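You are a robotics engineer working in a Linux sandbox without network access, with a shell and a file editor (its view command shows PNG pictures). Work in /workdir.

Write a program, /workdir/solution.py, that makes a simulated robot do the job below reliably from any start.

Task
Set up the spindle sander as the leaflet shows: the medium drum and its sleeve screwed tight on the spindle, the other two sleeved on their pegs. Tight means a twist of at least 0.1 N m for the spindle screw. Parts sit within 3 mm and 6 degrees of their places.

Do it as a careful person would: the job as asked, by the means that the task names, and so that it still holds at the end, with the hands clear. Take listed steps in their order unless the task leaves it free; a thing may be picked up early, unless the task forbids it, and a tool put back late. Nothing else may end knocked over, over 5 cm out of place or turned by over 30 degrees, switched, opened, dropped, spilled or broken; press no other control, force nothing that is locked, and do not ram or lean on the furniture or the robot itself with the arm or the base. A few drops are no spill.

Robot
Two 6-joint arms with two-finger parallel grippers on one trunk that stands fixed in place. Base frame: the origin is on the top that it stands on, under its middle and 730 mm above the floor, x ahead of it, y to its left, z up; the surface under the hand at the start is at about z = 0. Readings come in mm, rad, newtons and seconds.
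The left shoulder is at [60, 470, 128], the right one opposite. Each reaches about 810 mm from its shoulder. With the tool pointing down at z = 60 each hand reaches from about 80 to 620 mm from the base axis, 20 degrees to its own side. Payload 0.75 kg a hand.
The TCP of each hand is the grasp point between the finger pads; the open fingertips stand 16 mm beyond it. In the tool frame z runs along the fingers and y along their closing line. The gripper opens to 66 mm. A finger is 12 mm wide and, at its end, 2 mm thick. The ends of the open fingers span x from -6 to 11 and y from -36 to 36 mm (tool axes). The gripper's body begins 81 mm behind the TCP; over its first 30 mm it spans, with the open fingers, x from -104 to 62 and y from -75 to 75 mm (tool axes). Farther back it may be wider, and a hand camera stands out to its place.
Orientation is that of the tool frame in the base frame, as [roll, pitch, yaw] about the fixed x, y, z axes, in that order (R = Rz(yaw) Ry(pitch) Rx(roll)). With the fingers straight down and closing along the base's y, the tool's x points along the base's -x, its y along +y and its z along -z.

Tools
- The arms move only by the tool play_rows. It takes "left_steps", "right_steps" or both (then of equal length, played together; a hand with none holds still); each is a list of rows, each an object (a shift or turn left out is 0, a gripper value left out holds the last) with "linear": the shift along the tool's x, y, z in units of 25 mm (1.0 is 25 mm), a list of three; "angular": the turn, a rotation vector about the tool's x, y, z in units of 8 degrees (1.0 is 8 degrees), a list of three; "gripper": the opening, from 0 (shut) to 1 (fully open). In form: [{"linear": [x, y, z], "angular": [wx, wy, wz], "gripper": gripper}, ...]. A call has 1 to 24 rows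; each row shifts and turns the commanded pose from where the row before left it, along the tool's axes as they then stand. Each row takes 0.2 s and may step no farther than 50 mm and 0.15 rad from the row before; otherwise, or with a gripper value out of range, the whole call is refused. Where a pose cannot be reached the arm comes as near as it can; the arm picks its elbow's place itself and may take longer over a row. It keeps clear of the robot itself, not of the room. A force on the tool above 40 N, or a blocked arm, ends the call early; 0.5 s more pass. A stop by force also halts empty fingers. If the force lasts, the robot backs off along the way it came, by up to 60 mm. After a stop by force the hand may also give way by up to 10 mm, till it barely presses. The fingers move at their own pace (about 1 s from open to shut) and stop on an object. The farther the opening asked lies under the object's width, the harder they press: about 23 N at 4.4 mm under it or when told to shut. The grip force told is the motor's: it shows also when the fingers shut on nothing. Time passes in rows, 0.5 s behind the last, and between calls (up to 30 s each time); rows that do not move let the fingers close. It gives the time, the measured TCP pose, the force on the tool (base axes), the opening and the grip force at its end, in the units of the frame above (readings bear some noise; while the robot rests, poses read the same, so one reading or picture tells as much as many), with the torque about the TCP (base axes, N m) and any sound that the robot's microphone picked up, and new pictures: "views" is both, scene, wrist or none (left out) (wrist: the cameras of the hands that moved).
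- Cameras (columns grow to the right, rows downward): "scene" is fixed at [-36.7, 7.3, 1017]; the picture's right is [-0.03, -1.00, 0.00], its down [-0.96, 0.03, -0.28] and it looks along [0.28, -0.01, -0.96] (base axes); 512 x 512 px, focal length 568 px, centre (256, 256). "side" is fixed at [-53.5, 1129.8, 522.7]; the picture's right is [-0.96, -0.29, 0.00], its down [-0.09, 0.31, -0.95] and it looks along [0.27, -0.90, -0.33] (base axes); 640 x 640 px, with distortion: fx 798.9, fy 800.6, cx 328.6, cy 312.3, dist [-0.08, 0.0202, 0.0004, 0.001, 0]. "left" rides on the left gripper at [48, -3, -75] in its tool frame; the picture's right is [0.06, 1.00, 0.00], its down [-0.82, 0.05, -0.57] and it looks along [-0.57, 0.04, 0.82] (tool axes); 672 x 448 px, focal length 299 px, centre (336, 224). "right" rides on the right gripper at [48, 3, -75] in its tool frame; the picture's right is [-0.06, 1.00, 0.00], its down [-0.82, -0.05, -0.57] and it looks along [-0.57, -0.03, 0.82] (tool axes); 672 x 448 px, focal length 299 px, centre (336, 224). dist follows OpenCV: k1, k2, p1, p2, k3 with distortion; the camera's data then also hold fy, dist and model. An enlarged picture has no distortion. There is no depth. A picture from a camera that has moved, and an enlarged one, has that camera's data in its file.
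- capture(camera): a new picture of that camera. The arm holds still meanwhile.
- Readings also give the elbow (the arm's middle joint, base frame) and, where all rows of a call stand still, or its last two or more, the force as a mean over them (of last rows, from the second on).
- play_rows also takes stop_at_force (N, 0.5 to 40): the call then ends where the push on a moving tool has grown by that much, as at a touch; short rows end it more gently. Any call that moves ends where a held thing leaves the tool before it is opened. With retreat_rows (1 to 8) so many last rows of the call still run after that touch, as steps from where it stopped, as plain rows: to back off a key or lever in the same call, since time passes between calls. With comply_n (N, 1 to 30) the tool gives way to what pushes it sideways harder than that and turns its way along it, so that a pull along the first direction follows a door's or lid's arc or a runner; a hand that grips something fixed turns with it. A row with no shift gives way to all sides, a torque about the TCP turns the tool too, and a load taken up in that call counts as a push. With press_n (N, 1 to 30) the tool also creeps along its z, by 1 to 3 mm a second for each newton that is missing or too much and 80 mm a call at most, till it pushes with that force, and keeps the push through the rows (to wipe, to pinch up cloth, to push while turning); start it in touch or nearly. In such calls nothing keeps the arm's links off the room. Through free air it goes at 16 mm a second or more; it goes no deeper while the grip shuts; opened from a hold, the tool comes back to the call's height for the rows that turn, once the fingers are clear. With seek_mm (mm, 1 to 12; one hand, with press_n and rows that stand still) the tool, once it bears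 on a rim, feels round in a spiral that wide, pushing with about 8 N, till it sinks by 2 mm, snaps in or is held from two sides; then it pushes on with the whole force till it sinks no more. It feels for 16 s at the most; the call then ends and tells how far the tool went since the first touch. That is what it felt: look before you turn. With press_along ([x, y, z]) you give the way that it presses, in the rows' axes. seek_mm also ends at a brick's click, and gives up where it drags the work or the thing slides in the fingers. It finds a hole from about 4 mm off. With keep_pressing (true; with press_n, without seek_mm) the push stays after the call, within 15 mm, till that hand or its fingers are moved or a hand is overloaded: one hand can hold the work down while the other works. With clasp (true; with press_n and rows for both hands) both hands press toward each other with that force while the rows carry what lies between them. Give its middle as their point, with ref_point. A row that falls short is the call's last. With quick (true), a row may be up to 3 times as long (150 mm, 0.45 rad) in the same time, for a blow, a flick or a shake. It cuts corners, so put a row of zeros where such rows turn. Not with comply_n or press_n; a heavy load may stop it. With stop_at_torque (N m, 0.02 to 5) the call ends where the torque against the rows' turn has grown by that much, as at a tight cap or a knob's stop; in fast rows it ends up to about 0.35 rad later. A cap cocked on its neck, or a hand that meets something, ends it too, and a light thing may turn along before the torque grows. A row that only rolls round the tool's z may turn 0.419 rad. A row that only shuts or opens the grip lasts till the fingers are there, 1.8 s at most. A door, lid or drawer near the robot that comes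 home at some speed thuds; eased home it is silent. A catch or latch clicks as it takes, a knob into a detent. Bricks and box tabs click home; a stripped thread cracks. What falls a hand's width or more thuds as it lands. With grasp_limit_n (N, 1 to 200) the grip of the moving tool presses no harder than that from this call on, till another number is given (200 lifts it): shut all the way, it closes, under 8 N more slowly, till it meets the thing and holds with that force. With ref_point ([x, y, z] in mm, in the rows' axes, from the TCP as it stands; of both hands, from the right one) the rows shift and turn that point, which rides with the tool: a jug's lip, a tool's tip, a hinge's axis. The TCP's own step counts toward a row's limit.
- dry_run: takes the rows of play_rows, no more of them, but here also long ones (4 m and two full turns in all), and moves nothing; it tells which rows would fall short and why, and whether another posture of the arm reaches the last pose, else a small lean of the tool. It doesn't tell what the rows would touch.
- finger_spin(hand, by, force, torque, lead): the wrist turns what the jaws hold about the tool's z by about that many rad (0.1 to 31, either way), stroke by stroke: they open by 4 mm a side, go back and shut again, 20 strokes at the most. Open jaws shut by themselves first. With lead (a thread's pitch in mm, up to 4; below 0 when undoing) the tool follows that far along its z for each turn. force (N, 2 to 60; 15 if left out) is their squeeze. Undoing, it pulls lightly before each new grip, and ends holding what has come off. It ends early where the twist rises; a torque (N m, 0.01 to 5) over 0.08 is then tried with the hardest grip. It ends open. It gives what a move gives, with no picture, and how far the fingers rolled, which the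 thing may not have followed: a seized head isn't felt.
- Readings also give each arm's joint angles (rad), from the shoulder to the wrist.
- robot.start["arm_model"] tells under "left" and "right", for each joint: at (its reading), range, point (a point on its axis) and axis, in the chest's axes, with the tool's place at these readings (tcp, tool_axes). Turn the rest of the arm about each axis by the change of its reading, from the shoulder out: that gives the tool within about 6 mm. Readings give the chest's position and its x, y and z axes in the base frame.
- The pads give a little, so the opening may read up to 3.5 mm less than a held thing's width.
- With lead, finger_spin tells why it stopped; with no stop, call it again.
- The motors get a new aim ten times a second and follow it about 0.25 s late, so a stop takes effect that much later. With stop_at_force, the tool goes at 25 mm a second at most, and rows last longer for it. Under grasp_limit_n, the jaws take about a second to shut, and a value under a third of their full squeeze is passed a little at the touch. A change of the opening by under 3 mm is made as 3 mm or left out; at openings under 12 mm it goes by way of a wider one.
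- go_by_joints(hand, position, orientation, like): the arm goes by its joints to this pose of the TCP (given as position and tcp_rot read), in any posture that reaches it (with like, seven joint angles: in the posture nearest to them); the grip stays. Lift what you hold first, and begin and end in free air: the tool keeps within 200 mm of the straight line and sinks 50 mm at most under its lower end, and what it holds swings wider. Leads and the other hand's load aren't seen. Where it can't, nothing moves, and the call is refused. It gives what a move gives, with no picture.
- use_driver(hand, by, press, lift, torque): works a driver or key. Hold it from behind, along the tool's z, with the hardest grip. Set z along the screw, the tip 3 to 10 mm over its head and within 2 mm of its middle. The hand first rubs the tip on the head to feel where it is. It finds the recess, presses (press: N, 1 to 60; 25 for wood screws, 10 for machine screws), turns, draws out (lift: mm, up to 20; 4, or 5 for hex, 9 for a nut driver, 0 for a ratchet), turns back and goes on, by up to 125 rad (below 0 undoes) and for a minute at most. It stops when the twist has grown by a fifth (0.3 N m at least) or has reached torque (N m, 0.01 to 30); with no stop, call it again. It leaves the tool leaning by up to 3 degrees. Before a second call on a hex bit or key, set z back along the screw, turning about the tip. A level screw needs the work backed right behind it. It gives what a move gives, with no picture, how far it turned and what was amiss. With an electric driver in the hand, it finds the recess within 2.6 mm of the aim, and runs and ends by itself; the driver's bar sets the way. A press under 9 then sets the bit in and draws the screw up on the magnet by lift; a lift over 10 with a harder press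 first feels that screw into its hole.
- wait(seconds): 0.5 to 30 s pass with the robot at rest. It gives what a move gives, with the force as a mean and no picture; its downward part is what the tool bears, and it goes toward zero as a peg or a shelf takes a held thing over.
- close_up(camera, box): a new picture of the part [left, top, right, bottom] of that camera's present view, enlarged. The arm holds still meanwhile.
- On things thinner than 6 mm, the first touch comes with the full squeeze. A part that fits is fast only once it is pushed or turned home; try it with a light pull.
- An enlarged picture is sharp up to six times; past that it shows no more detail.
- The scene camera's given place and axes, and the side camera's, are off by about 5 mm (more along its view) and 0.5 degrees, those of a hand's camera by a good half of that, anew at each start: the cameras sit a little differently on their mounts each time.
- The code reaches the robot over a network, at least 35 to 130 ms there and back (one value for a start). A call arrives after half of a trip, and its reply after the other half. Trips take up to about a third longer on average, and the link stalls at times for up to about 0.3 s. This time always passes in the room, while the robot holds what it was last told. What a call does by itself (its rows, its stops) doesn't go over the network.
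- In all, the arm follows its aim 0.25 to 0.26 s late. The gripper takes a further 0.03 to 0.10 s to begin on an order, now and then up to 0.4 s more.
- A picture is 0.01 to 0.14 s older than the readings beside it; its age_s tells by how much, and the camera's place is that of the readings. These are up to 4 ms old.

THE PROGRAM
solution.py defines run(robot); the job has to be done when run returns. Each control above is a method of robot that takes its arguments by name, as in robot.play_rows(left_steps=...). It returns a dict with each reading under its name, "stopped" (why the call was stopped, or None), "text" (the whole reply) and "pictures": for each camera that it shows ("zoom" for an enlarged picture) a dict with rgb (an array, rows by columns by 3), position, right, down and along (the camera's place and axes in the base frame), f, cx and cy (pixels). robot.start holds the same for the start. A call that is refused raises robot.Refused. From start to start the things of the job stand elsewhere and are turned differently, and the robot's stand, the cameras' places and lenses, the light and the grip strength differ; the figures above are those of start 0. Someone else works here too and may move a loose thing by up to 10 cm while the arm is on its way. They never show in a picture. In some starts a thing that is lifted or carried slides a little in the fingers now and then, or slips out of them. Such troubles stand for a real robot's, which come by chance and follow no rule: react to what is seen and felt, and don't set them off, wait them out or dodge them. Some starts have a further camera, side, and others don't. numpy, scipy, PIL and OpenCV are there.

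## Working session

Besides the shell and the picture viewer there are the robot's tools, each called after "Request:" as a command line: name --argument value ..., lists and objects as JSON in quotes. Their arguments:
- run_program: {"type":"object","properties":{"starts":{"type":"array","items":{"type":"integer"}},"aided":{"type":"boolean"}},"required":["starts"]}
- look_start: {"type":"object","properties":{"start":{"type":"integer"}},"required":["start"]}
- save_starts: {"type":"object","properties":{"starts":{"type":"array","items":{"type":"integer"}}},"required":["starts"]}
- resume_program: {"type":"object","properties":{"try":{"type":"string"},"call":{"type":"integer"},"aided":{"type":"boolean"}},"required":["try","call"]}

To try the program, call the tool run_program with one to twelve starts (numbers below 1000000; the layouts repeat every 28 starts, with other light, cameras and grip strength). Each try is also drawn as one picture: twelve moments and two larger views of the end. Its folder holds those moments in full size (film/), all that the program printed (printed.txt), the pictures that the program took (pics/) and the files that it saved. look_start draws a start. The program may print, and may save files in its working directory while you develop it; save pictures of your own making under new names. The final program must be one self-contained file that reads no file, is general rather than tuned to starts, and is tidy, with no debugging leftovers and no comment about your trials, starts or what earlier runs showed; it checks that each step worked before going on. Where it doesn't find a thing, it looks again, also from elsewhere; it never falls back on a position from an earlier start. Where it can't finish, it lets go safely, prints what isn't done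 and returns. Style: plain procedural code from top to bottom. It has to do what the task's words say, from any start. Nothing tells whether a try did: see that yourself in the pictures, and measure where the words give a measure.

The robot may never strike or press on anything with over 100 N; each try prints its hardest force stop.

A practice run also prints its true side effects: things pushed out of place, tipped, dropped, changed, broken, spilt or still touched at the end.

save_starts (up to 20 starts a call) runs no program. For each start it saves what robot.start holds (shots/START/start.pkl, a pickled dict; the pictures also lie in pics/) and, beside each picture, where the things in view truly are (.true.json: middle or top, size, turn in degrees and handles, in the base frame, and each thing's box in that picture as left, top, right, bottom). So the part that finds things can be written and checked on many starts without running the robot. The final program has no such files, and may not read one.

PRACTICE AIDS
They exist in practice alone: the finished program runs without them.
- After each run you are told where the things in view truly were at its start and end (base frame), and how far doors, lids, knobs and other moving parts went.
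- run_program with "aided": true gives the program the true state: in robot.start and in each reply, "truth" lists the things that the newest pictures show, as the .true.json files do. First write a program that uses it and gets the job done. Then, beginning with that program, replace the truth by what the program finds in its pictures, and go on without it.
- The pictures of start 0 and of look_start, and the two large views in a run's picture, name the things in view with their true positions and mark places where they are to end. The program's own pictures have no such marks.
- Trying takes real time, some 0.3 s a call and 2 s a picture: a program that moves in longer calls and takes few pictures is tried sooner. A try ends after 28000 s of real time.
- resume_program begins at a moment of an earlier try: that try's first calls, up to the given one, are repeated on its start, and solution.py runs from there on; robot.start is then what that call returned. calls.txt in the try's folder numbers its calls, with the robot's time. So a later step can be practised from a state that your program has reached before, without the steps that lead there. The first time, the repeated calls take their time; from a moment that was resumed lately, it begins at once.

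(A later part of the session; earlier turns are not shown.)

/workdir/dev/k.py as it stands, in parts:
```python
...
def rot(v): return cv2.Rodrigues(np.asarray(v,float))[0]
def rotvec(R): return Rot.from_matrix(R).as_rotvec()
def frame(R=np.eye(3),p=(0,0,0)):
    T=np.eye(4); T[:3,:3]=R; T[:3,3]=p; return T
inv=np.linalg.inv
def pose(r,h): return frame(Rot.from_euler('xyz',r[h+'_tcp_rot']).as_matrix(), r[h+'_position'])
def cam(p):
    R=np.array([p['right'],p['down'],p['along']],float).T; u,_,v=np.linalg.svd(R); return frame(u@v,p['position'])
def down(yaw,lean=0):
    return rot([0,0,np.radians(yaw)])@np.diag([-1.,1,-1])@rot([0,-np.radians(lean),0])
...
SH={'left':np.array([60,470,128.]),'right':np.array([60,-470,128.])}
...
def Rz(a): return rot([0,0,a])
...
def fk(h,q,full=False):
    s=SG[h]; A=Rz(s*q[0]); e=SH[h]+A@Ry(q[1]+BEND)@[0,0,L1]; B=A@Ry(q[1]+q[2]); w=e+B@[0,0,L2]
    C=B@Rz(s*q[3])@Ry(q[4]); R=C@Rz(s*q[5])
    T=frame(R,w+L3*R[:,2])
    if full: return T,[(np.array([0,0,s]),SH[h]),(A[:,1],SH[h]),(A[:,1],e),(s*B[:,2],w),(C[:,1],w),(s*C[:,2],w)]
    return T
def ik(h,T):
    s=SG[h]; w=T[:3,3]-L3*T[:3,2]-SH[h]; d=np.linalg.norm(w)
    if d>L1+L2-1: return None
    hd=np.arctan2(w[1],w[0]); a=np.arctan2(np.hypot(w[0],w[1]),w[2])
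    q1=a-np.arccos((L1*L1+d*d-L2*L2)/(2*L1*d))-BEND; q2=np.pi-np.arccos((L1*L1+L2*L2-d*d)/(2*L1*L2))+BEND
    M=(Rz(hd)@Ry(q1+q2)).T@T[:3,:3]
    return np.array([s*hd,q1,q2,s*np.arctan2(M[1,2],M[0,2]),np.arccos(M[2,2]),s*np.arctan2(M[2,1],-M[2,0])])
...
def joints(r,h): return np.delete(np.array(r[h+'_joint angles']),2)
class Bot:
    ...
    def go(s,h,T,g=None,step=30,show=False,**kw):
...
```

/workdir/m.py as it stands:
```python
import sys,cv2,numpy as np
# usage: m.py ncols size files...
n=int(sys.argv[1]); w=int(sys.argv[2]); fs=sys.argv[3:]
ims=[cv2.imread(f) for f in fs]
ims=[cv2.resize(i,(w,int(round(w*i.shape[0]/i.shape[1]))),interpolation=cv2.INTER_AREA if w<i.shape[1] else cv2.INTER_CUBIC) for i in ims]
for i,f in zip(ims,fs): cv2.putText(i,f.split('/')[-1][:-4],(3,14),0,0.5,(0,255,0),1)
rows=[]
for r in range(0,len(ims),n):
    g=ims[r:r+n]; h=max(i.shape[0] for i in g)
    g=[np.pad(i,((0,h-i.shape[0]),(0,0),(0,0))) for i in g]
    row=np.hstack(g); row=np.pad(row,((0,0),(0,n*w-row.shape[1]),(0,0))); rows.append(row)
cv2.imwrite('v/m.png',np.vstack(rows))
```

View /workdir/v/m.png

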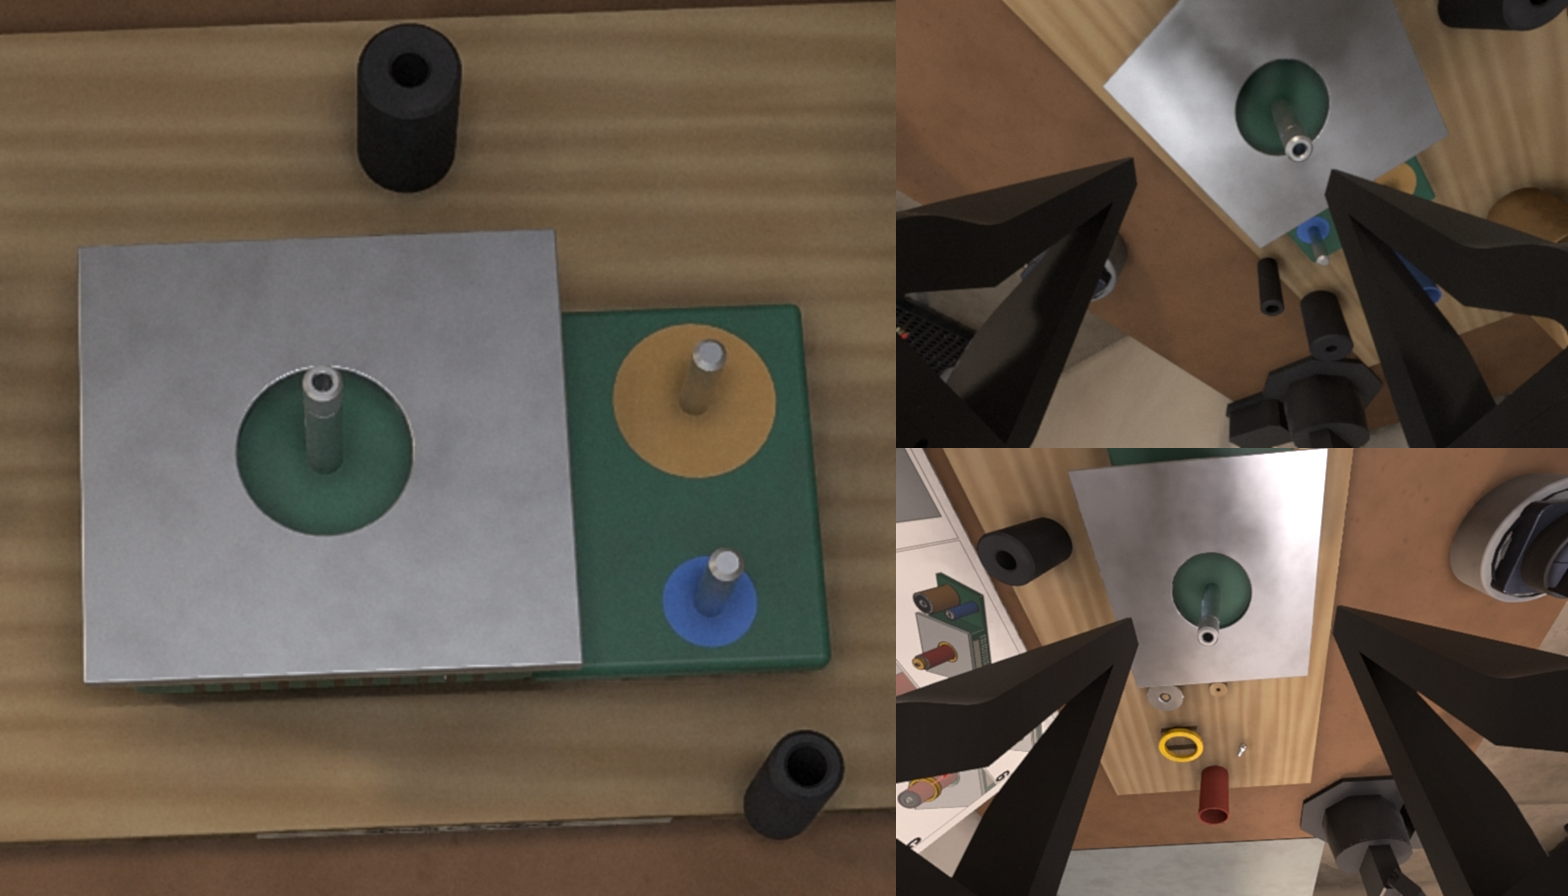

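```bash
cd /workdir; cat > dev/ef.py <<'E'
from k import *
from scipy.optimize import least_squares
def proj(p,X):  # camera-frame points -> px
    return X[...,:2]/X[...,2:]*p['f']+[p['cx'],p['cy']]
def tf(T,X): return np.asarray(X,float)@T[:3,:3].T+T[:3,3]
def back(p,u,z,C=None):
    C=cam(p) if C is None else C
    d=C[:3,:3]@[(u[0]-p['cx'])/p['f'],(u[1]-p['cy'])/p['f'],1]; return C[:3,3]+d*(z-C[2,3])/d[2]
def circle(c,r,n=40):
    a=np.arange(n)*2*np.pi/n; e=np.c_[np.cos(a),np.sin(a),0*a]
    return np.c_[c+r*e,np.c_[-e[:,1],e[:,0],0*a]]
def line(a,b,n=16):
    a,b=np.array(a,float),np.array(b,float); t=(np.arange(n)+.5)/n
    return np.c_[a+t[:,None]*(b-a),np.tile((b-a)/np.linalg.norm(b-a),(n,1))]
def sil(c,r,z0,z1,eye,n=8):
    v=eye[:2]-np.array(c[:2]); d=np.linalg.norm(v); a=np.arctan2(v[1],v[0]); b=np.arccos(min(r/d,1)); o=[]
    for s in(1,-1):
        q=np.array(c[:2])+r*np.array([np.cos(a+s*b),np.sin(a+s*b)]); o.append(line([*q,z0],[*q,z1],n))
    return np.vstack(o)
def mov(x): return frame(rot(x[3:6]),x[:3])
def find(p,M,E,rng):
    img=p.setdefault('fl',cv2.GaussianBlur(p['rgb'].astype(np.float32),(0,0),0.7))
    X=tf(M,E[:,:3]); u=proj(p,X); t=proj(p,tf(M,E[:,:3]+.1*E[:,3:6]))-u; t/=np.linalg.norm(t,axis=1)[:,None]+1e-12; n=np.c_[t[:,1],-t[:,0]]
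    s=np.arange(-rng-1.5,rng+1.51,.5)
    g=u[:,None]+s[None,:,None]*n[:,None]
    pr=sum(cv2.remap(img,(g+k*t[:,None]).astype(np.float32),None,cv2.INTER_LINEAR,borderMode=cv2.BORDER_REPLICATE) for k in(-1,0,1))/3
    d=np.linalg.norm(pr[:,4:]-pr[:,:-4],axis=2); s=s[2:-2]
    k=np.argmax(d[:,1:-1]*np.exp(-.5*(s[1:-1]/(1.5*rng))**2),axis=1)+1; i=np.arange(len(k))
    a,b,c=d[i,k-1],d[i,k],d[i,k+1]; off=s[k]+.25*np.clip((a-c)/np.minimum(a-2*b+c,-1e-6),-1,1)
    H,W=img.shape[:2]
    good=(b>8)&(b>=a)&(b>=c)&(u[:,0]>3)&(u[:,0]<W-3)&(u[:,1]>3)&(u[:,1]<H-3)&(X[:,2]>10)
    return u+off[:,None]*n,n,good,b
def draw(p,M,E,im=None,sc=1,col=(0,255,255)):
    if im is None: im=cv2.resize(p['rgb'],None,fx=sc,fy=sc,interpolation=cv2.INTER_CUBIC)
    for u in proj(p,tf(M,E[:,:3])):
        if np.abs(u).max()<5000: cv2.circle(im,(int(((u[0]+.5)*sc-.5)*16),int(((u[1]+.5)*sc-.5)*16)),16,col,-1,cv2.LINE_AA,4)
    return im
E
cd dev; python3 - <<'E'
from ef import *
tr,sh=pickle.load(open('/workdir/runs/005_start0/shots.pkl','rb'))
p=sh[1][2]; k=512/896
S=frame(Rz(np.radians(-89)),back(p,np.array([325,451])*k,82)*[1,1,0]+[0,0,12]); print(S[:3,3])
def b(u,z): return tf(inv(S),back(p,np.array(u)*k,z))
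for n,u,z in [('c1',(79,247),82),('c2',(554,230),82),('c3',(582,663),82),('c4',(85,682),82),('hole',(237,451),82),('hole',(413,451),82),('b1',(800,304),24),('b2',(831,667),24),('L',(694,400),24),('Lr',(613,400),24),('S',(710,601),24),('Sr',(663,601),24),('Lt',(708,355),72),('St',(724,565),72),('sp',(322,382),152)]: print(n,b(u,z))
E
```

```text
[281.95   4.98  12.  ]
c1 [-84.25  80.57  70.  ]
c2 [85.25 79.48 70.  ]
c3 [ 84.33 -80.24  70.  ]
c4 [-85.27 -79.28  70.  ]
hole [-30.66   1.38  70.  ]
hole [30.66 -1.38 70.  ]
b1 [181.5   70.01  12.  ]
b2 [180.09 -71.01  12.  ]
L [138.63  33.6   12.  ]
Lr [108.5   34.95  12.  ]
S [138.29 -44.25  12.  ]
Sr [121.17 -43.48  12.  ]
Lt [137.87  33.3   60.  ]
St [137.16 -44.73  60.  ]
sp [ -0.54  -0.16 140.  ]
```

```bash
cd /workdir/dev; sed -i "s/+\[p\['cx'\],p\['cy'\]\]$/+[p['cx']-.5,p['cy']-.5]/" ef.py; cat >> ef.py <<'E'
def coarse(p,M,E,rng=40,rolls=(-6,-4,-2,0,2,4,6),scales=(.94,.97,1,1.03,1.06)):
    img=cv2.GaussianBlur(p['rgb'].astype(np.float32),(0,0),1.5)
    gx=cv2.Sobel(img,-1,1,0)/8; gy=cv2.Sobel(img,-1,0,1)/8
    maps=[]
    for a in np.arange(8)*np.pi/8:
        g=np.linalg.norm(gx*np.cos(a)+gy*np.sin(a),axis=2); o=np.linalg.norm(-gx*np.sin(a)+gy*np.cos(a),axis=2)
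        maps.append(np.pad(np.clip(g-o,0,8),rng+200))
    maps=np.array(maps); best=(-1,)
    c=M[:3,3]; H,W=img.shape[:2]
    sh=np.arange(-rng,rng+1,2)
    for ro in rolls:
      for sc in scales:
        M2=frame(rot(c/np.linalg.norm(c)*np.radians(ro))@M[:3,:3],c*sc)
        u=proj(p,tf(M2,E[:,:3])); t=proj(p,tf(M2,E[:,:3]+.1*E[:,3:6]))-u
        k=np.round(np.arctan2(-t[:,0],t[:,1])/np.pi*8).astype(int)%8
        m=(u[:,0]>-100)&(u[:,0]<W+100)&(u[:,1]>-100)&(u[:,1]<H+100); u=np.round(u[m]).astype(int)+rng+200;k=k[m]
        s=maps[k[:,None,None],u[:,1,None,None]+sh[None,:,None],u[:,0,None,None]+sh[None,None,:]].sum(0)
        j=np.unravel_index(s.argmax(),s.shape)
        if s.max()>best[0]: best=(s.max(),M2,np.array([sh[j[1]],sh[j[0]]]))
    _,M2,d=best; c=M2[:3,3]; c2=c+np.append(d/p['f']*c[2],0)
    w=np.cross(c,c2)/np.linalg.norm(c)/np.linalg.norm(c2)
    return frame(rot(w))@M2
def fit(p,M,model,ranges=(6,4,3,2,2)):
    for rng in ranges:
        E=model(inv(M)[:3,3]); u,n,g,b=find(p,M,E,rng); E,u,n=E[g],u[g],n[g]
        f=lambda x:((proj(p,tf(M@mov(x),E[:,:3]))-u)*n).sum(1)
        r=least_squares(f,np.zeros(6),loss='cauchy',f_scale=rng/6,x_scale=[1,1,1,.01,.01,.01]); M=M@mov(r.x)
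    return M,(np.abs(r.fun)<.6).sum(),np.median(np.abs(r.fun))
def hidden(E,eye,g):
    # base-plate features hidden by table
    t=(0-E[:,2])/(eye[2]-E[:,2]); q=E[:,:2]+t[:,None]*(eye[:2]-E[:,:2])
    return (E[:,2]<-9)&(np.abs(q[:,0])<g['a']+3)&(np.abs(q[:,1])<83)
G=dict(a=85,hole=31,zs=70,rs=6.3,rb=3.1,zb=-58,Lx=138,Ly=34,Lr=30,Sx=138,Sy=-44,Sr=17,zp=-10,rp=4.5,bx=180,by=70)
def sander(eye,g=G,keep=None):
    a=g['a']; E=[line([-a,-80,0],[a,-80,0],24),line([a,-80,0],[a,80,0],24),line([a,80,0],[-a,80,0],24),line([-a,80,0],[-a,-80,0],24),circle([0,0,0],g['hole'],48),
      circle([0,0,g['zs']],g['rb'],16),sil([0,0],g['rs'],5,g['zs']-5,eye),
      circle([g['Lx'],g['Ly'],g['zb']],g['Lr'],32),circle([g['Sx'],g['Sy'],g['zb']],g['Sr'],24),
      circle([g['Lx'],g['Ly'],g['zp']],g['rp'],10),circle([g['Sx'],g['Sy'],g['zp']],g['rp'],10),
      line([g['bx'],-65,g['zb']],[g['bx'],65,g['zb']],12),line([90,g['by'],g['zb']],[175,g['by'],g['zb']],8),line([90,-g['by'],g['zb']],[175,-g['by'],g['zb']],8)]
    E=np.vstack(E)
    if keep=='all': return E
    return E[~hidden(E,eye,g)]
E
cat > g1.py <<'E'
from ef import *
out={}
for st in (0,5):
    tr,sh=pickle.load(open(f'/workdir/runs/005_start{st}/shots.pkl','rb'))
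    t=tr['spindle sander']; R=Rz(np.radians(t['yaw'])); S=frame(R,t['centre']-R@[47.5,0,0])
    res=[];ims=[]
    for h,_,p,r,T in sh[2:]:
        M=inv(cam(p))@S; M=coarse(p,M,sander(inv(M)[:3,3])); M,n,med=fit(p,M,sander)
        res.append((h,p,r,T,M)); ims.append(draw(p,M,sander(inv(M)[:3,3]))); del p['fl']
        C=S@inv(M); Tt=C@inv(cam(p))@pose(r,h); Tr=pose(r,h)
        print(h,n,round(med,2),'dp',Tt[:3,3]-Tr[:3,3],'dr',np.degrees(rotvec(Tt[:3,:3]@Tr[:3,:3].T)),'tool',np.degrees(rotvec(Tr[:3,:3].T@Tt[:3,:3])),joints(r,h)) if st==0 else 0
    out[st]=(S,res)
    if st==0: cv2.imwrite('../v/m.png',np.vstack([np.hstack(ims[i:i+2]) for i in(0,24,30)])[...,::-1])
pickle.dump(out,open('g1.pkl','wb'))
E
time python3 g1.py
```

```text
left 101 0.42 dp [-2.6   1.3   1.25] dr [-0.25  1.    3.23] tool [-0.08  1.04 -3.22] [ 1.18  0.53  0.86 -0.07  1.73  1.25]
left 126 0.18 dp [-0.39  0.17  2.07] dr [-0.26  0.2   3.4 ] tool [ 0.01 -0.39 -3.4 ] [ 1.15  0.47  0.95 -0.01  1.74 -1.21]
left 109 0.26 dp [-2.74 -0.32  1.22] dr [-0.35  0.76  2.5 ] tool [ 0.7   0.48 -2.5 ] [ 1.07  0.62  0.67 -0.    1.85  0.53]
left 107 0.37 dp [-1.37 -2.18  1.87] dr [-0.06  1.09  3.11] tool [-0.02  1.13 -3.1 ] [ 1.15  0.44  1.03 -0.    1.69  1.22]
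left 100 0.35 dp [-3.47 -1.3   1.18] dr [-0.44  0.94  2.66] tool [ 0.04  1.04 -2.66] [ 1.07  0.7   0.53 -0.    1.92  1.45]
left 123 0.3 dp [-0.15 -3.53  3.54] dr [0.4  0.71 3.54] tool [ 0.05  0.63 -3.57] [1.09 0.44 1.03 0.17 1.72 1.39]
left 114 0.24 dp [-3.19 -1.17  1.55] dr [0.23 0.79 3.44] tool [ 0.23  0.84 -3.43] [1.16 0.59 0.8  0.04 1.8  0.85]
left 130 0.22 dp [-1.69 -0.18  2.02] dr [0.44 0.56 3.73] tool [ 0.56  0.52 -3.72] [ 1.17  0.5   0.89 -0.01  1.77 -0.27]
left 117 0.31 dp [-2.9  -0.8   2.21] dr [0.18 0.75 3.  ] tool [ 0.54  0.6  -2.99] [ 1.14  0.38  1.1  -0.01  1.67  0.19]
left 133 0.2 dp [-1.2   0.98  1.98] dr [-0.05  0.1   3.49] tool [ 0.08 -0.1  -3.49] [ 1.08  0.55  0.84 -0.01  1.76 -1.05]
left 114 0.27 dp [-2.21  0.68  1.98] dr [0.2  1.23 2.86] tool [ 0.5   0.73 -2.99] [ 1.19  0.36  1.16 -0.02  1.45  0.06]
left 129 0.3 dp [-1.67 -2.24  2.65] dr [0.42 0.87 2.96] tool [ 0.23  0.87 -2.98] [1.05 0.57 0.72 0.23 1.96 1.19]
left 102 0.17 dp [-1.85 -0.41  2.15] dr [-0.74  1.17  2.9 ] tool [-0.31  1.36 -2.9 ] [1.07 0.55 0.76 0.04 1.83 1.94]
left 115 0.2 dp [-1.95 -2.97  1.94] dr [-0.81  0.85  3.2 ] tool [ 0.02  1.21 -3.19] [ 1.13  0.41  0.94 -0.    1.81  1.87]
left 117 0.24 dp [-2.39 -0.75  0.98] dr [-0.04  0.8   3.14] tool [ 0.42  0.7  -3.14] [ 1.15  0.66  0.54 -0.01  1.94  0.63]
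left 104 0.28 dp [-1.89 -2.13  1.3 ] dr [-0.84  0.9   2.66] tool [-0.14  1.25 -2.64] [ 1.15  0.49  0.88 -0.01  1.78  1.98]
left 115 0.21 dp [-2.76 -0.12  1.64] dr [-0.38  0.54  3.41] tool [ 0.65  0.2  -3.41] [ 1.07  0.61  0.67 -0.    1.87  0.4 ]
left 128 0.21 dp [-1.25 -1.15  1.64] dr [-0.07  0.84  3.33] tool [ 0.72  0.53 -3.31] [ 1.12  0.51  0.81 -0.01  1.84  0.27]
left 96 0.21 dp [-1.74 -0.87  1.82] dr [-1.06  0.99  2.61] tool [ 0.    1.45 -2.61] [ 1.1   0.51  0.81 -0.01  1.83  1.9 ]
left 118 0.24 dp [-1.41 -0.86  1.39] dr [-0.4   0.83  3.09] tool [-0.25  0.9  -3.08] [ 1.22  0.7   0.5  -0.    1.94  1.93]
left 114 0.19 dp [-1.56  0.6   2.08] dr [-0.19  0.49  3.22] tool [ 0.56 -0.02 -3.22] [ 1.09  0.79  0.41 -0.01  1.94 -0.19]
left 123 0.22 dp [0.63 0.2  2.38] dr [0.43 0.07 3.53] tool [-0.62  0.05 -3.5 ] [ 0.93  0.69  0.57  0.3   1.97 -1.78]
left 137 0.21 dp [-1.59 -0.45  1.86] dr [0.02 0.58 2.75] tool [ 0.61  0.   -2.74] [ 1.12  0.45  0.96 -0.01  1.74 -0.48]
left 125 0.13 dp [-0.47 -1.21  3.58] dr [-0.44  1.36  2.89] tool [ 0.17  1.29 -2.95] [0.95 0.4  1.07 0.29 1.62 1.78]
right 140 0.18 dp [ 1.23 -7.84  2.24] dr [-0.71  1.63 -1.08] tool [0.88 1.27 1.4 ] [0.93 0.76 0.43 0.33 2.02 1.43]
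right 123 0.17 dp [ 3.78 -5.8   2.57] dr [-1.24  1.4  -2.03] tool [-1.61  1.01  2.01] [ 1.19  0.49  0.97 -0.01  1.7  -0.54]
right 98 0.12 dp [ 3.59 -5.64  1.84] dr [-1.36  1.27 -1.66] tool [-1.58  1.01  1.65] [ 1.19  0.68  0.53 -0.01  1.94 -0.64]
right 122 0.25 dp [ 2.89 -5.05  1.45] dr [-0.53  1.83 -1.1 ] tool [-0.55  1.79  1.16] [ 1.13  0.52  0.85 -0.07  1.65  0.47]
right 129 0.18 dp [ 3.46 -5.71  2.06] dr [-1.2   1.43 -1.91] tool [-1.44  1.15  1.93] [ 1.15  0.51  0.83  0.    1.78 -0.46]
right 114 0.33 dp [ 2.61 -6.42  1.48] dr [-0.28  1.48 -1.32] tool [-0.05  1.51  1.31] [ 1.1   0.69  0.53 -0.01  1.93  0.87]
right 113 0.18 dp [ 3.85 -5.88  2.43] dr [-1.1   1.53 -1.67] tool [-1.    1.6   1.67] [ 1.17  0.72  0.42 -0.    2.   -0.02]
right 115 0.24 dp [ 3.37 -4.79  2.43] dr [-1.1   0.93 -2.08] tool [-1.41 -0.38  2.06] [ 1.17  0.54  0.82 -0.01  1.8  -1.52]
right 132 0.22 dp [ 0.51 -4.78  1.82] dr [-0.87  0.91 -1.82] tool [-1.07 -0.67  1.81] [ 1.08  0.7   0.56 -0.    1.89 -1.8 ]
right 127 0.13 dp [ 2.86 -4.57  1.16] dr [-1.33  1.4  -1.01] tool [-1.64  0.45  1.36] [ 1.03  0.63  0.61  0.18  1.8  -1.01]
right 119 0.2 dp [ 2.53 -4.02  2.63] dr [-1.12  0.74 -1.86] tool [-1.3  -0.31  1.87] [ 1.14  0.61  0.78  0.01  1.76 -1.64]
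right 120 0.19 dp [ 2.52 -4.28  2.37] dr [-1.4   0.94 -1.14] tool [-1.54  0.31  1.29] [ 1.09  0.58  0.82  0.09  1.72 -1.25]
right 121 0.28 dp [ 2.39 -6.12  1.93] dr [-0.52  1.6  -0.87] tool [0.54 1.58 0.89] [1.13 0.52 0.91 0.06 1.74 1.2 ]
right 130 0.38 dp [ 0.84 -6.76  1.68] dr [-0.13  1.41 -1.45] tool [0.22 1.4  1.45] [1.09 0.62 0.69 0.   1.83 1.15]
right 128 0.29 dp [ 3.43 -6.46  1.58] dr [-0.49  1.59 -1.71] tool [-0.47  1.61  1.69] [ 1.16  0.55  0.79 -0.01  1.81  0.57]
right 122 0.27 dp [ 2.9  -4.48  2.43] dr [-1.14  0.88 -2.05] tool [-1.44 -0.24  2.04] [ 1.15  0.63  0.64 -0.01  1.87 -1.51]
right 130 0.27 dp [ 3.28 -6.53  1.98] dr [-0.48  1.56 -0.97] tool [-0.27  1.63  0.95] [ 1.15  0.57  0.75 -0.    1.84  0.69]
right 100 0.3 dp [ 3.17 -4.91  2.36] dr [-1.12  0.92 -1.8 ] tool [-1.36 -0.55  1.78] [ 1.18  0.46  0.96 -0.01  1.73 -1.65]
right 123 0.21 dp [ 2.58 -4.99  2.04] dr [-1.12  1.31 -0.9 ] tool [-1.68  0.42  0.89] [ 1.08  0.65  0.64 -0.01  1.85 -0.96]
right 109 0.36 dp [ 2.41 -6.74  2.25] dr [-0.27  1.41 -1.02] tool [0.02 1.44 1.01] [ 1.18  0.61  0.78 -0.    1.76  1.  ]
right 113 0.29 dp [ 2.02 -6.42  1.06] dr [-0.29  1.33 -0.98] tool [0.16 1.37 0.95] [ 1.18  0.61  0.77 -0.01  1.79  1.09]
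right 121 0.15 dp [ 3.4  -5.41  2.08] dr [-1.02  1.57 -1.64] tool [-1.31  1.37  1.62] [ 1.1   0.61  0.77 -0.01  1.78 -0.23]
right 124 0.26 dp [ 3.74 -5.8   0.6 ] dr [-0.56  2.02 -1.42] tool [-0.5   1.86  1.64] [ 1.23  0.25  1.25 -0.15  1.37  0.47]
right 127 0.21 dp [ 3.13 -5.85  1.73] dr [-0.82  1.54 -1.58] tool [-0.77  1.57  1.57] [ 1.11  0.58  0.74 -0.01  1.81  0.15]
real	0m22.864s
user	0m20.737s
sys	0m2.301s
```

View /workdir/v/m.png

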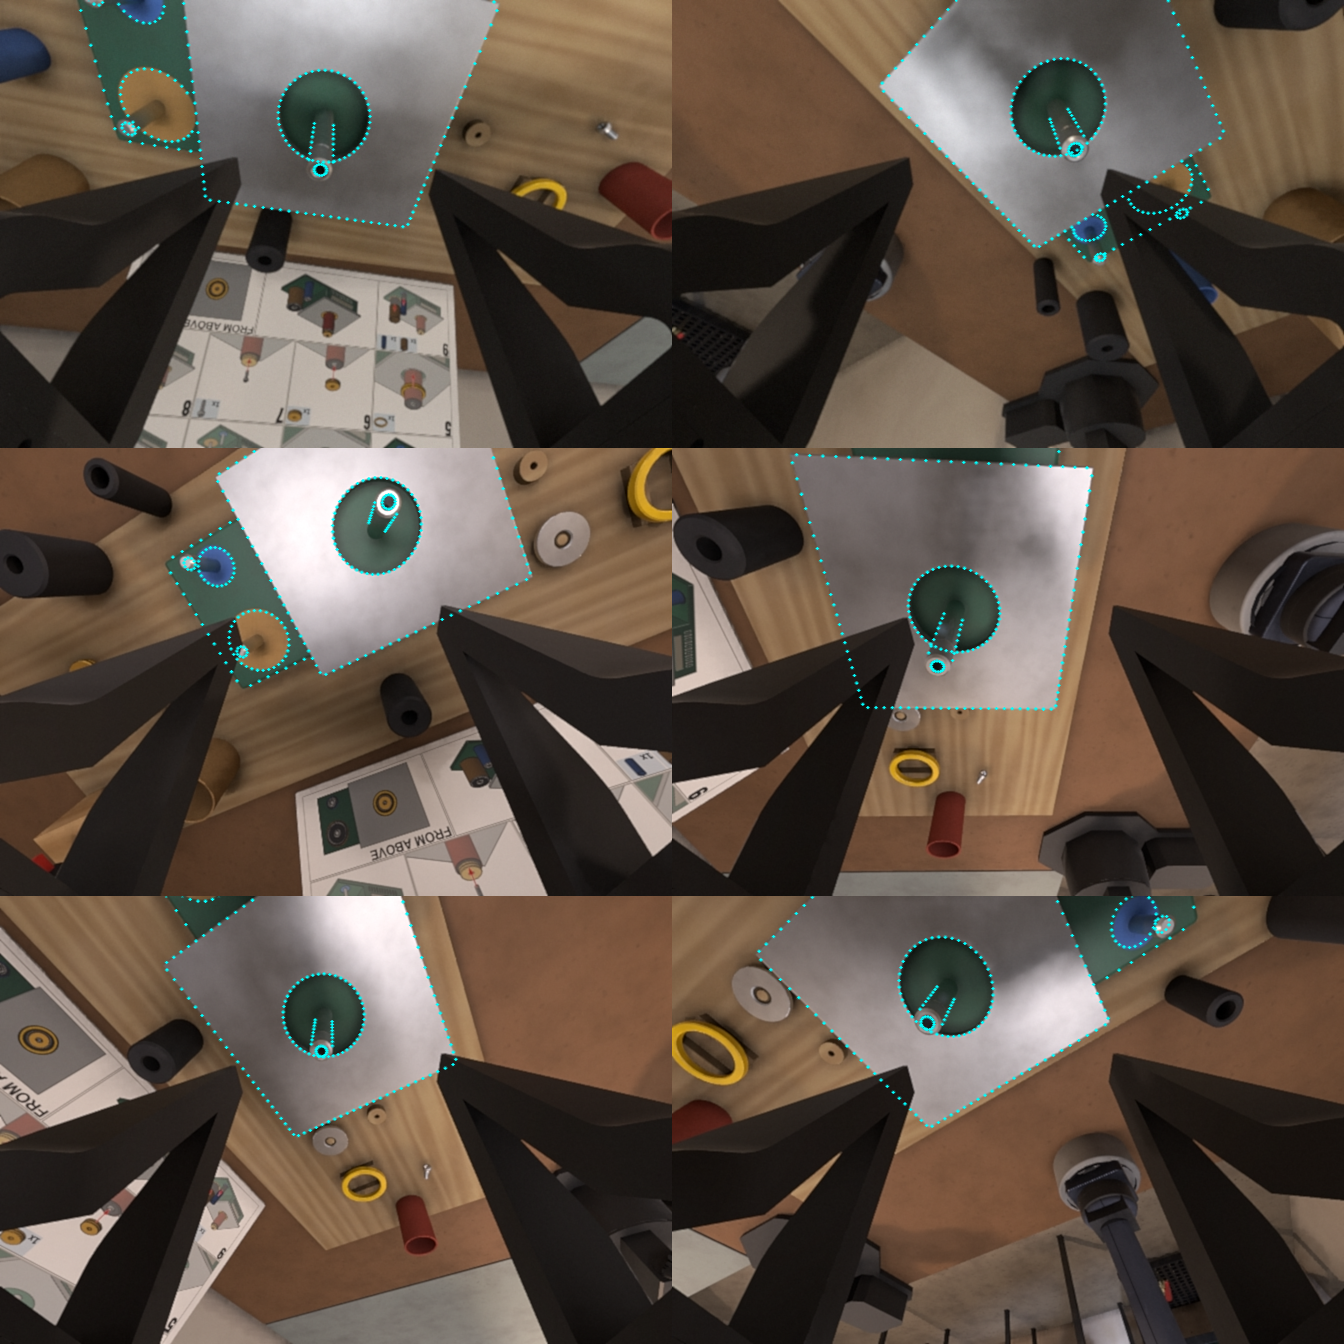

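```bash
cd /workdir/dev; cat > g2.py <<'E'
from ef import *
out=pickle.load(open('g1.pkl','rb'))
keys=list(G); g=dict(G)
items=[list(x) for st in out for x in out[st][1]]
for it in range(3):
    A=np.zeros((len(keys),)*2); B=np.zeros(len(keys))
    for I in items:
        p,M=I[1],I[4]
        M,_,_=fit(p,M,lambda e:sander(e,g),(3,2)); I[4]=M
        eye=inv(M)[:3,3]; E=sander(eye,g,'all'); u,n,ok_,b=find(p,M,E,2.5); ok_&=~hidden(E,eye,g); del p['fl']
        def f(x,gg): return ((proj(p,tf(M@mov(x),sander(eye,gg,'all')[:,:3]))-u)*n).sum(1)[ok_]
        r=f(np.zeros(6),g); w=1/(1+(r/.4)**2)
        Jp=np.array([(f(np.eye(6)[i]*1e-4,g)-r)/1e-4 for i in range(6)]).T
        Jg=np.array([(f(np.zeros(6),{**g,k:g[k]+1e-3})-r)/1e-3 for k in keys]).T
        Hp=Jp.T@(w[:,None]*Jp); Q=Jg-Jp@np.linalg.solve(Hp,Jp.T@(w[:,None]*Jg))
        A+=Q.T@(w[:,None]*Q); B+=Q.T@(w*r)
    d=-np.linalg.solve(A,B)*1.3
    g={k:g[k]+v for k,v in zip(keys,d)}; print({k:round(float(v),2) for k,v in g.items()})
k=0
for st in out:
    for j in range(48): out[st][1][j]=tuple(items[k]); k+=1
pickle.dump(out,open('g2.pkl','wb'))
E
python3 g2.py
cat > g3.py <<'E'
from ef import *
out=pickle.load(open('g2.pkl','rb'))
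for st in out:
  S,res=out[st]
  for h in SH:
    D=[]
    for hh,p,r,T,M in res:
        if hh!=h: continue
        Tr=pose(r,h); q=ik(h,Tr); qc=ik(h,T); X=inv(Tr)@cam(p); D.append((q,qc,X,M,Tr))
    X0=D[0][2]
    def model(x,q,qc,mode):
        T,ax=fk(h,q,True)
        dq=x[12:18].copy()
        if 'b' in mode: dq+=x[18:24]*np.clip((qc-q)/.004,-1,1)
        if 's' in mode:
            c=T[:3,3]-100*T[:3,2]
            tau=np.array([a@np.cross(c-o,[0,0,-1]) for a,o in ax])/300; dq+=x[24:30]*tau
        if 'j' not in mode: dq*=0
        return fk(h,q+dq)@X0@mov(x[6:12])
    for mode in ('','j','jb','js','jbs'):
        def f(x,prior=True):
            o=[]
            for q,qc,X,M,Tr in D:
                Mp=inv(model(x,q,qc,mode))@S@mov(x[:6])
                e=np.r_[tf(Mp,[0,0,40])-tf(M,[0,0,40]),np.degrees(rotvec(Mp[:3,:3]@M[:3,:3].T))*3]; o.append(e)
            if not prior: return np.array(o)
            return np.r_[np.ravel(o),x[:3]/1*.5,x[3:6]/.005*.5,x[6:9]/3*.5,x[9:12]/.006*.5,x[12:]/.05*.5]
        r=least_squares(f,np.zeros(30),x_scale=[1,1,1,.01,.01,.01]*2+[.01]*18)
        print(st,h,mode,'rms',np.sqrt((f(r.x,False)**2).mean(0))/[1,1,1,3,3,3],'he',r.x[6:9],np.degrees(r.x[9:12]),'dq',np.degrees(r.x[12:18]),np.degrees(r.x[18:24]) if 'b' in mode else '',np.degrees(r.x[24:30]) if 's' in mode else '')
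E
python3 g3.py
```

```text
{'a': 85.09, 'hole': 30.91, 'zs': 70.42, 'rs': 6.31, 'rb': 3.13, 'zb': -56.41, 'Lx': 138.46, 'Ly': 33.12, 'Lr': 30.35, 'Sx': 138.53, 'Sy': -44.73, 'Sr': 17.05, 'zp': -9.05, 'rp': 4.94, 'bx': 180.16, 'by': 69.83}
{'a': 85.14, 'hole': 30.88, 'zs': 70.58, 'rs': 6.32, 'rb': 3.14, 'zb': -55.53, 'Lx': 138.49, 'Ly': 32.76, 'Lr': 30.44, 'Sx': 138.63, 'Sy': -45.06, 'Sr': 17.24, 'zp': -8.25, 'rp': 5.27, 'bx': 179.93, 'by': 69.61}
{'a': 85.17, 'hole': 30.87, 'zs': 70.62, 'rs': 6.32, 'rb': 3.14, 'zb': -55.14, 'Lx': 138.46, 'Ly': 32.59, 'Lr': 30.43, 'Sx': 138.6, 'Sy': -45.21, 'Sr': 17.27, 'zp': -7.71, 'rp': 5.5, 'bx': 179.84, 'by': 69.44}
0 left  rms [0.88 0.84 0.62 0.19 0.21 0.28] he [-1.23  2.02 -3.44] [ 0.42  1.32 -1.89] dq [0. 0. 0. 0. 0. 0.]  
0 left j rms [0.82 0.72 0.34 0.18 0.2  0.3 ] he [ 0.6   2.25 -3.7 ] [ 0.4   0.04 -0.03] dq [-0.24  0.35 -0.27  0.91 -0.18  2.88]  
0 left jb rms [0.76 0.63 0.33 0.19 0.13 0.12] he [ 0.55  2.37 -3.79] [ 0.41  0.05 -0.03] dq [-0.3   0.29 -0.14  1.17 -0.23  3.  ] [ 0.02 -0.03 -0.07 -0.11 -0.   -0.33] 
0 left js rms [0.77 0.72 0.34 0.15 0.2  0.3 ] he [ 0.52  0.45 -1.14] [ 0.4   0.06 -0.02] dq [-0.26 -0.28 -0.61  0.94  0.05  2.9 ]  [-0.    0.24  0.24  2.12  3.78  0.  ]
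0 left jbs rms [0.71 0.62 0.32 0.16 0.12 0.12] he [ 0.47  0.47 -1.09] [ 0.4   0.06 -0.02] dq [-0.32 -0.3  -0.56  1.2   0.03  3.04] [ 0.02 -0.03 -0.07 -0.12 -0.   -0.34] [-0.    0.22  0.28  2.22  4.07  0.  ]
0 right  rms [0.8  0.86 0.54 0.13 0.18 0.3 ] he [ 0.99 -0.31 -0.87] [ 0.39 -0.77  1.32] dq [0. 0. 0. 0. 0. 0.]  
0 right j rms [0.56 0.61 0.46 0.13 0.19 0.27] he [-0.18 -0.76 -0.15] [0.37 0.08 0.09] dq [-0.5  -0.08 -0.44  0.37  1.68  1.76]  
0 right jb rms [0.51 0.56 0.44 0.14 0.12 0.15] he [-0.19 -1.04  0.31] [0.36 0.08 0.09] dq [-0.55 -0.11 -0.47  0.53  1.67  1.66] [-0.03 -0.01 -0.03 -0.13 -0.02 -0.29] 
0 right js rms [0.55 0.59 0.48 0.11 0.18 0.27] he [-0.18 -1.79  1.34] [0.37 0.08 0.09] dq [-0.51 -0.23 -0.38  0.37  1.73  1.72]  [ 0.   -0.03 -0.01  2.03  0.6   0.  ]
0 right jbs rms [0.51 0.56 0.43 0.11 0.11 0.15] he [-0.18 -2.08  1.84] [0.36 0.08 0.09] dq [-0.58 -0.67 -0.54  0.56  1.74  1.62] [-0.03 -0.01 -0.03 -0.11 -0.03 -0.3 ] [-0.    0.21  0.13  1.93  0.74  0.  ]
5 left  rms [1.1  1.39 1.86 0.24 0.22 0.49] he [-0.79 -1.29  1.07] [ 0.36 -0.13  0.55] dq [0. 0. 0. 0. 0. 0.]  
5 left j rms [0.29 0.37 0.3  0.13 0.11 0.12] he [-0.84  0.85 -2.02] [0.42 0.05 0.08] dq [ 1.28  0.56 -0.47 -5.05  1.67 -1.69]  
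5 left jb rms [0.24 0.36 0.29 0.13 0.1  0.08] he [-0.89  0.98 -2.17] [0.42 0.05 0.08] dq [ 1.27  0.47 -0.29 -5.04  1.53 -1.66] [-0.01 -0.08 -0.14 -0.   -0.1  -0.09] 
5 left js rms [0.28 0.35 0.27 0.12 0.12 0.11] he [-0.86  0.49 -1.47] [0.42 0.05 0.08] dq [ 1.3   0.86 -2.09 -5.08  1.91 -1.69]  [-0.   -0.07  1.24  0.1   0.21  0.  ]
5 left jbs rms [0.24 0.34 0.26 0.12 0.11 0.08] he [-0.9   0.55 -1.53] [0.42 0.05 0.08] dq [ 1.29  0.85 -1.56 -5.06  1.62 -1.67] [-0.01 -0.11 -0.17  0.01 -0.2  -0.08] [ 0.   -0.16  0.97  0.42  0.35  0.  ]
5 right  rms [0.76 1.13 0.87 0.1  0.23 0.13] he [ 0.44 -0.69 -3.23] [ 0.03  0.36 -0.46] dq [0. 0. 0. 0. 0. 0.]  
5 right j rms [0.36 0.29 0.33 0.09 0.1  0.09] he [ 1.05  0.32 -4.61] [0.06 0.04 0.01] dq [ 1.17  0.23  0.04 -1.14 -2.47 -0.09]  
5 right jb rms [0.34 0.29 0.34 0.09 0.1  0.08] he [ 1.08  0.23 -4.47] [0.06 0.04 0.01] dq [ 1.18  0.13  0.18 -1.14 -2.54 -0.08] [ 0.02 -0.   -0.02 -0.02 -0.01 -0.05] 
5 right js rms [0.36 0.28 0.32 0.1  0.1  0.1 ] he [ 1.06 -0.29 -3.74] [0.05 0.04 0.01] dq [ 1.12 -0.68  0.13 -1.06 -2.44 -0.15]  [0.   0.42 0.07 1.38 0.08 0.  ]
5 right jbs rms [0.34 0.27 0.32 0.1  0.09 0.09] he [ 1.09 -0.36 -3.64] [0.05 0.04 0.01] dq [ 1.12 -0.77  0.16 -1.07 -2.49 -0.13] [ 0.02 -0.   -0.02 -0.   -0.01 -0.05] [-0.    0.43  0.15  1.34  0.08  0.  ]
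```

```bash
cd /workdir
cat > dev/e2.py <<'E'
def run(robot):
    b=Bot(robot); h='left'
    b.go('right',frame(down(0),[200,-470,330]),step=45)
    T0=frame(down(-40),[280,60,230]); b.go(h,T0); q0=ik(h,T0)
    for j,a in enumerate([.004,.004,.004,.006,.006,.006]):
        o=[]
        for k in [1,2,3,4,5,4,3,2,1,0,-1,-2,-3,-2,-1,0]:
            q=q0.copy(); q[j]+=a*k; r=b.go(h,fk(h,q)); o.append((ik(h,pose(r,h))-q0)[j]*1000)
        print(j,a*1000,np.round(o,1))
    rng=np.random.default_rng(0)
    def rows(Ts):
        T=b.cmd[h]; o=[]
        for U in Ts:
            D=inv(T)@U; o.append({'linear':list(D[:3,3]/25),'angular':list(np.degrees(rotvec(D[:3,:3]))/8)}); T=U
        b.cmd[h]=T; return robot.play_rows(left_steps=o)
    for name,seq in [('none',[0]),('fast',[1.6,-1.4,1.2,-1,.8,-.6,.4,0]),('slow',[1.5,1.5,-1.25,-1.25,1,1,-.75,-.75,.5,.5,0])]:
        for i in range(6):
            q=q0+rng.uniform(-.02,.02,6)
            r=rows([fk(h,q)]+[fk(h,q+s*np.array([.008,.012,-.012,.012,.012,.012])) for s in seq])
            print(name,r['t'],(ik(h,pose(r,h))-q)*1000,pose(r,h)[:3,3]-fk(h,q)[:3,3])
    for sp in (2,5,15):
        b.go(h,T0); print('descend',sp)
        for k in range(1,7):
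            T=T0.copy(); T[2,3]-=8*k; r=b.go(h,T,step=sp); print((ik(h,pose(r,h))-ik(h,T))*1000,pose(r,h)[:3,3]-T[:3,3],r['left_wrist_force'])
    for i in range(3):
        r=b.go(h,T0@frame(Rz(i*.5)),views='wrist'); X=inv(pose(r,h))@cam(r['pictures'][h]); print(X[:3,3],X[:3,2]*100)
        r2=robot.capture(camera=h); X=inv(pose(r,h))@cam(r2['pictures'][h]); print(X[:3,3],X[:3,2]*100)
E
cat dev/k.py dev/e2.py > solution.py
```

```text
(no output)
```

Request:
run_program --starts '[0]'

```text
start 0: the program ran to its end; ended at 140 s after 143 calls; force stops 0; side effects: none; picture: runs/006_start0/film.png
truly, at the start (base frame, mm): spindle sander middle [281.0, -39.0, 82.0], turned -89.0 degrees; bottom washer middle [354.0, 155.0, 23.0], turned -89.0 degrees; medium rubber drum middle [425.0, -25.0, 47.0], turned 12.0 degrees; medium sanding sleeve middle [309.0, 324.0, 47.0], turned -42.0 degrees; small rubber drum middle [164.0, -151.0, 47.0], turned 176.0 degrees; small sanding sleeve middle [293.0, -229.0, 47.0], turned 69.0 degrees; large rubber drum middle [180.0, -250.0, 47.0], turned 97.0 degrees; large sanding sleeve middle [416.0, -250.0, 47.0], turned -121.0 degrees; throat ring middle [347.0, 240.0, 26.0], turned -89.0 degrees; clamp disc middle [267.0, -320.0, 17.0], turned 31.0 degrees; spindle screw middle [266.0, 268.0, 16.0], turned 11.0 degrees; spindle sander board middle [321.0, -36.0, 12.0], turned -89.0 degrees; electric cross screwdriver middle [424.0, -374.0, 171.0], turned -89.0 degrees; way bar (green end pushed in: it drives in; red: o middle [420.0, -374.0, 120.0], slid to 5.0 (shut -5.0, open 5.0); electric cross screwdriver shaft middle [425.0, -374.0, 67.0], turned to -0.0 degrees (shut 0.0, open 360.0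); tool block middle [425.0, -374.0, 47.0], turned -89.0 degrees
truly, at the end (base frame, mm): spindle sander middle [281.0, -39.0, 82.0], turned -89.0 degrees; bottom washer middle [354.0, 155.0, 23.0], turned -89.0 degrees; medium rubber drum middle [425.0, -25.0, 47.0], turned 12.0 degrees; medium sanding sleeve middle [309.0, 324.0, 47.0], turned -42.0 degrees; small rubber drum middle [164.0, -151.0, 47.0], turned 176.0 degrees; small sanding sleeve middle [293.0, -229.0, 47.0], turned 69.0 degrees; large rubber drum middle [180.0, -250.0, 47.0], turned 97.0 degrees; large sanding sleeve middle [416.0, -250.0, 47.0], turned -121.0 degrees; throat ring middle [347.0, 240.0, 26.0], turned -89.0 degrees; clamp disc middle [267.0, -320.0, 17.0], turned 31.0 degrees; spindle screw middle [266.0, 268.0, 16.0], turned 11.0 degrees; spindle sander board middle [321.0, -36.0, 12.0], turned -89.0 degrees; electric cross screwdriver middle [424.0, -374.0, 171.0], turned -89.0 degrees; way bar (green end pushed in: it drives in; red: o middle [420.0, -374.0, 120.0], slid to 5.0 (shut -5.0, open 5.0); spindle sander leaflet middle [600.0, 18.0, 133.0], turned -91.0 degrees; electric cross screwdriver shaft middle [425.0, -374.0, 67.0], turned to -0.0 degrees (shut 0.0, open 360.0)
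truly, parts that move: way bar (green end pushed in: it drives in; red: o slides from -5 (shut) to 5 (open) mm: 5 at the start, 5 to 5 on the way, 5 at the end; electric cross screwdriver shaft turns from 0 (shut) to 360 (open) degrees: -0 at the start, -0 to -0 on the way, -0 at the end
   5.7  -7.31 -3.3   4.79  2.04] [-0.96 -1.36 -0.48]
fast 87.6 [ 1.83  3.61 -2.21 -2.86  9.86 -0.79] [-0.84  0.98 -1.06]
fast 90.0 [-0.25  7.98 -3.67 -3.06 -1.64 -0.17] [ 1.43 -1.09 -2.64]
fast 92.3 [ 0.51  7.44  5.59 -2.22  0.49  0.81] [ 0.11  0.22 -5.15]
fast 94.7 [ 4.52  4.17 -4.15 -3.01  9.32  6.27] [-1.72 -0.02 -0.76]
fast 97.0 [ 6.88  8.72 -8.35 -3.11  8.67  6.13] [-2.08 -1.62 -1.58]
slow 100.0 [  0.4    8.32 -11.88  -0.56  12.43  -2.03] [ 0.02 -0.19 -0.34]
slow 102.9 [  5.36  13.55 -14.47  -4.6   12.51   5.57] [-0.91 -1.69 -2.  ]
slow 105.9 [ 2.64 11.41 -9.08 -1.2  11.41  1.01] [-0.77 -0.67 -2.64]
slow 108.8 [ 2.26  9.65  1.3  -2.54  5.64 -2.48] [-0.67  0.1  -4.85]
slow 111.8 [-1.43  8.8  -9.97 -3.81  9.02 -0.07] [ 1.53  0.16 -1.14]
slow 114.7 [-0.37  6.24 -7.67 -1.36  5.82  3.02] [ 0.68 -0.35 -0.65]
descend 2
[  4.18  18.43 -12.43  -1.63   7.6    3.47] [-0.4 -2.7 -4.9] [1.7, -4.2, 1.3]
[  3.76  19.55 -10.84  -1.45   2.65   3.13] [ 0.1 -3.3 -5.9] [2.6, -5.4, 2.1]
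[  3.97  21.44 -13.44  -1.45   3.37   3.39] [ 0.2 -3.7 -6. ] [2.6, -5.9, 2.0]
[  3.92  21.26 -11.79  -1.62   4.12   3.36] [ 0.  -3.2 -6.4] [2.1, -6.4, 0.9]
[ 3.89 18.91 -9.09 -1.62  3.77  3.37] [-0.3 -2.6 -6.1] [3.1, -6.1, 1.3]
[  4.59  16.19 -12.86  -2.55   5.26   5.14] [-0.3 -2.9 -3.7] [3.3, -4.0, 1.0]
descend 5
[  3.13   7.55 -21.24  -1.69  11.13   2.44] [-0.1 -2.2  2.8] [0.8, -2.7, 1.7]
[  3.03  11.13 -17.74  -0.73   9.06   3.49] [-0.1 -2.5  0.1] [1.7, -2.5, 1.3]
[  3.34  14.63 -18.49  -1.84   8.91   3.73] [ 0.2 -2.9 -1.3] [1.9, -3.9, 1.4]
[  3.2   15.62 -16.65  -1.09   7.95   3.68] [ 0.1 -2.9 -2.3] [2.1, -4.0, 2.1]
[  3.02  15.72 -14.47  -1.09   5.66   3.53] [ 0.2 -2.9 -3. ] [1.7, -3.7, 0.0]
[ 2.77 14.79 -9.34 -1.27  3.69  3.3 ] [ 0.  -2.2 -4.1] [2.7, -4.6, 0.8]
descend 15
[ 3.4   6.34 -4.55 -2.23  2.33  2.65] [-0.6 -1.3 -1.6] [2.2, -3.8, 2.7]
[  3.52   9.26 -14.12  -2.22   8.99   2.83] [-0.4 -1.8 -0.1] [2.1, -3.1, 0.9]
[  3.77  11.56 -10.64  -2.57   7.67   3.1 ] [-0.5 -1.7 -2.2] [2.0, -4.4, 2.0]
[ 3.72 13.96 -6.34 -1.61  5.98  4.16] [-0.8 -1.5 -4.6] [2.6, -5.5, 1.3]
[  3.66  14.58 -11.67  -1.82   7.53   3.14] [-0.4 -2.1 -3.3] [2.4, -4.9, 1.1]
[ 3.05 13.82 -3.79 -1.63  3.56  2.58] [-0.6 -1.2 -5.3] [2.9, -5.3, 0.6]
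[ 47.21  -3.47 -75.19] [-57.29   3.39  81.89]
[ 47.21  -3.32 -75.69] [-57.31   3.38  81.88]
[ 47.16  -3.24 -75.39] [-57.25   3.18  81.93]
[ 47.12  -3.15 -75.39] [-57.25   3.09  81.93]
[ 46.56  -3.02 -75.09] [-57.28   3.3   81.9 ]
[ 46.57  -2.92 -75.09] [-57.29   3.24  81.9 ]
```

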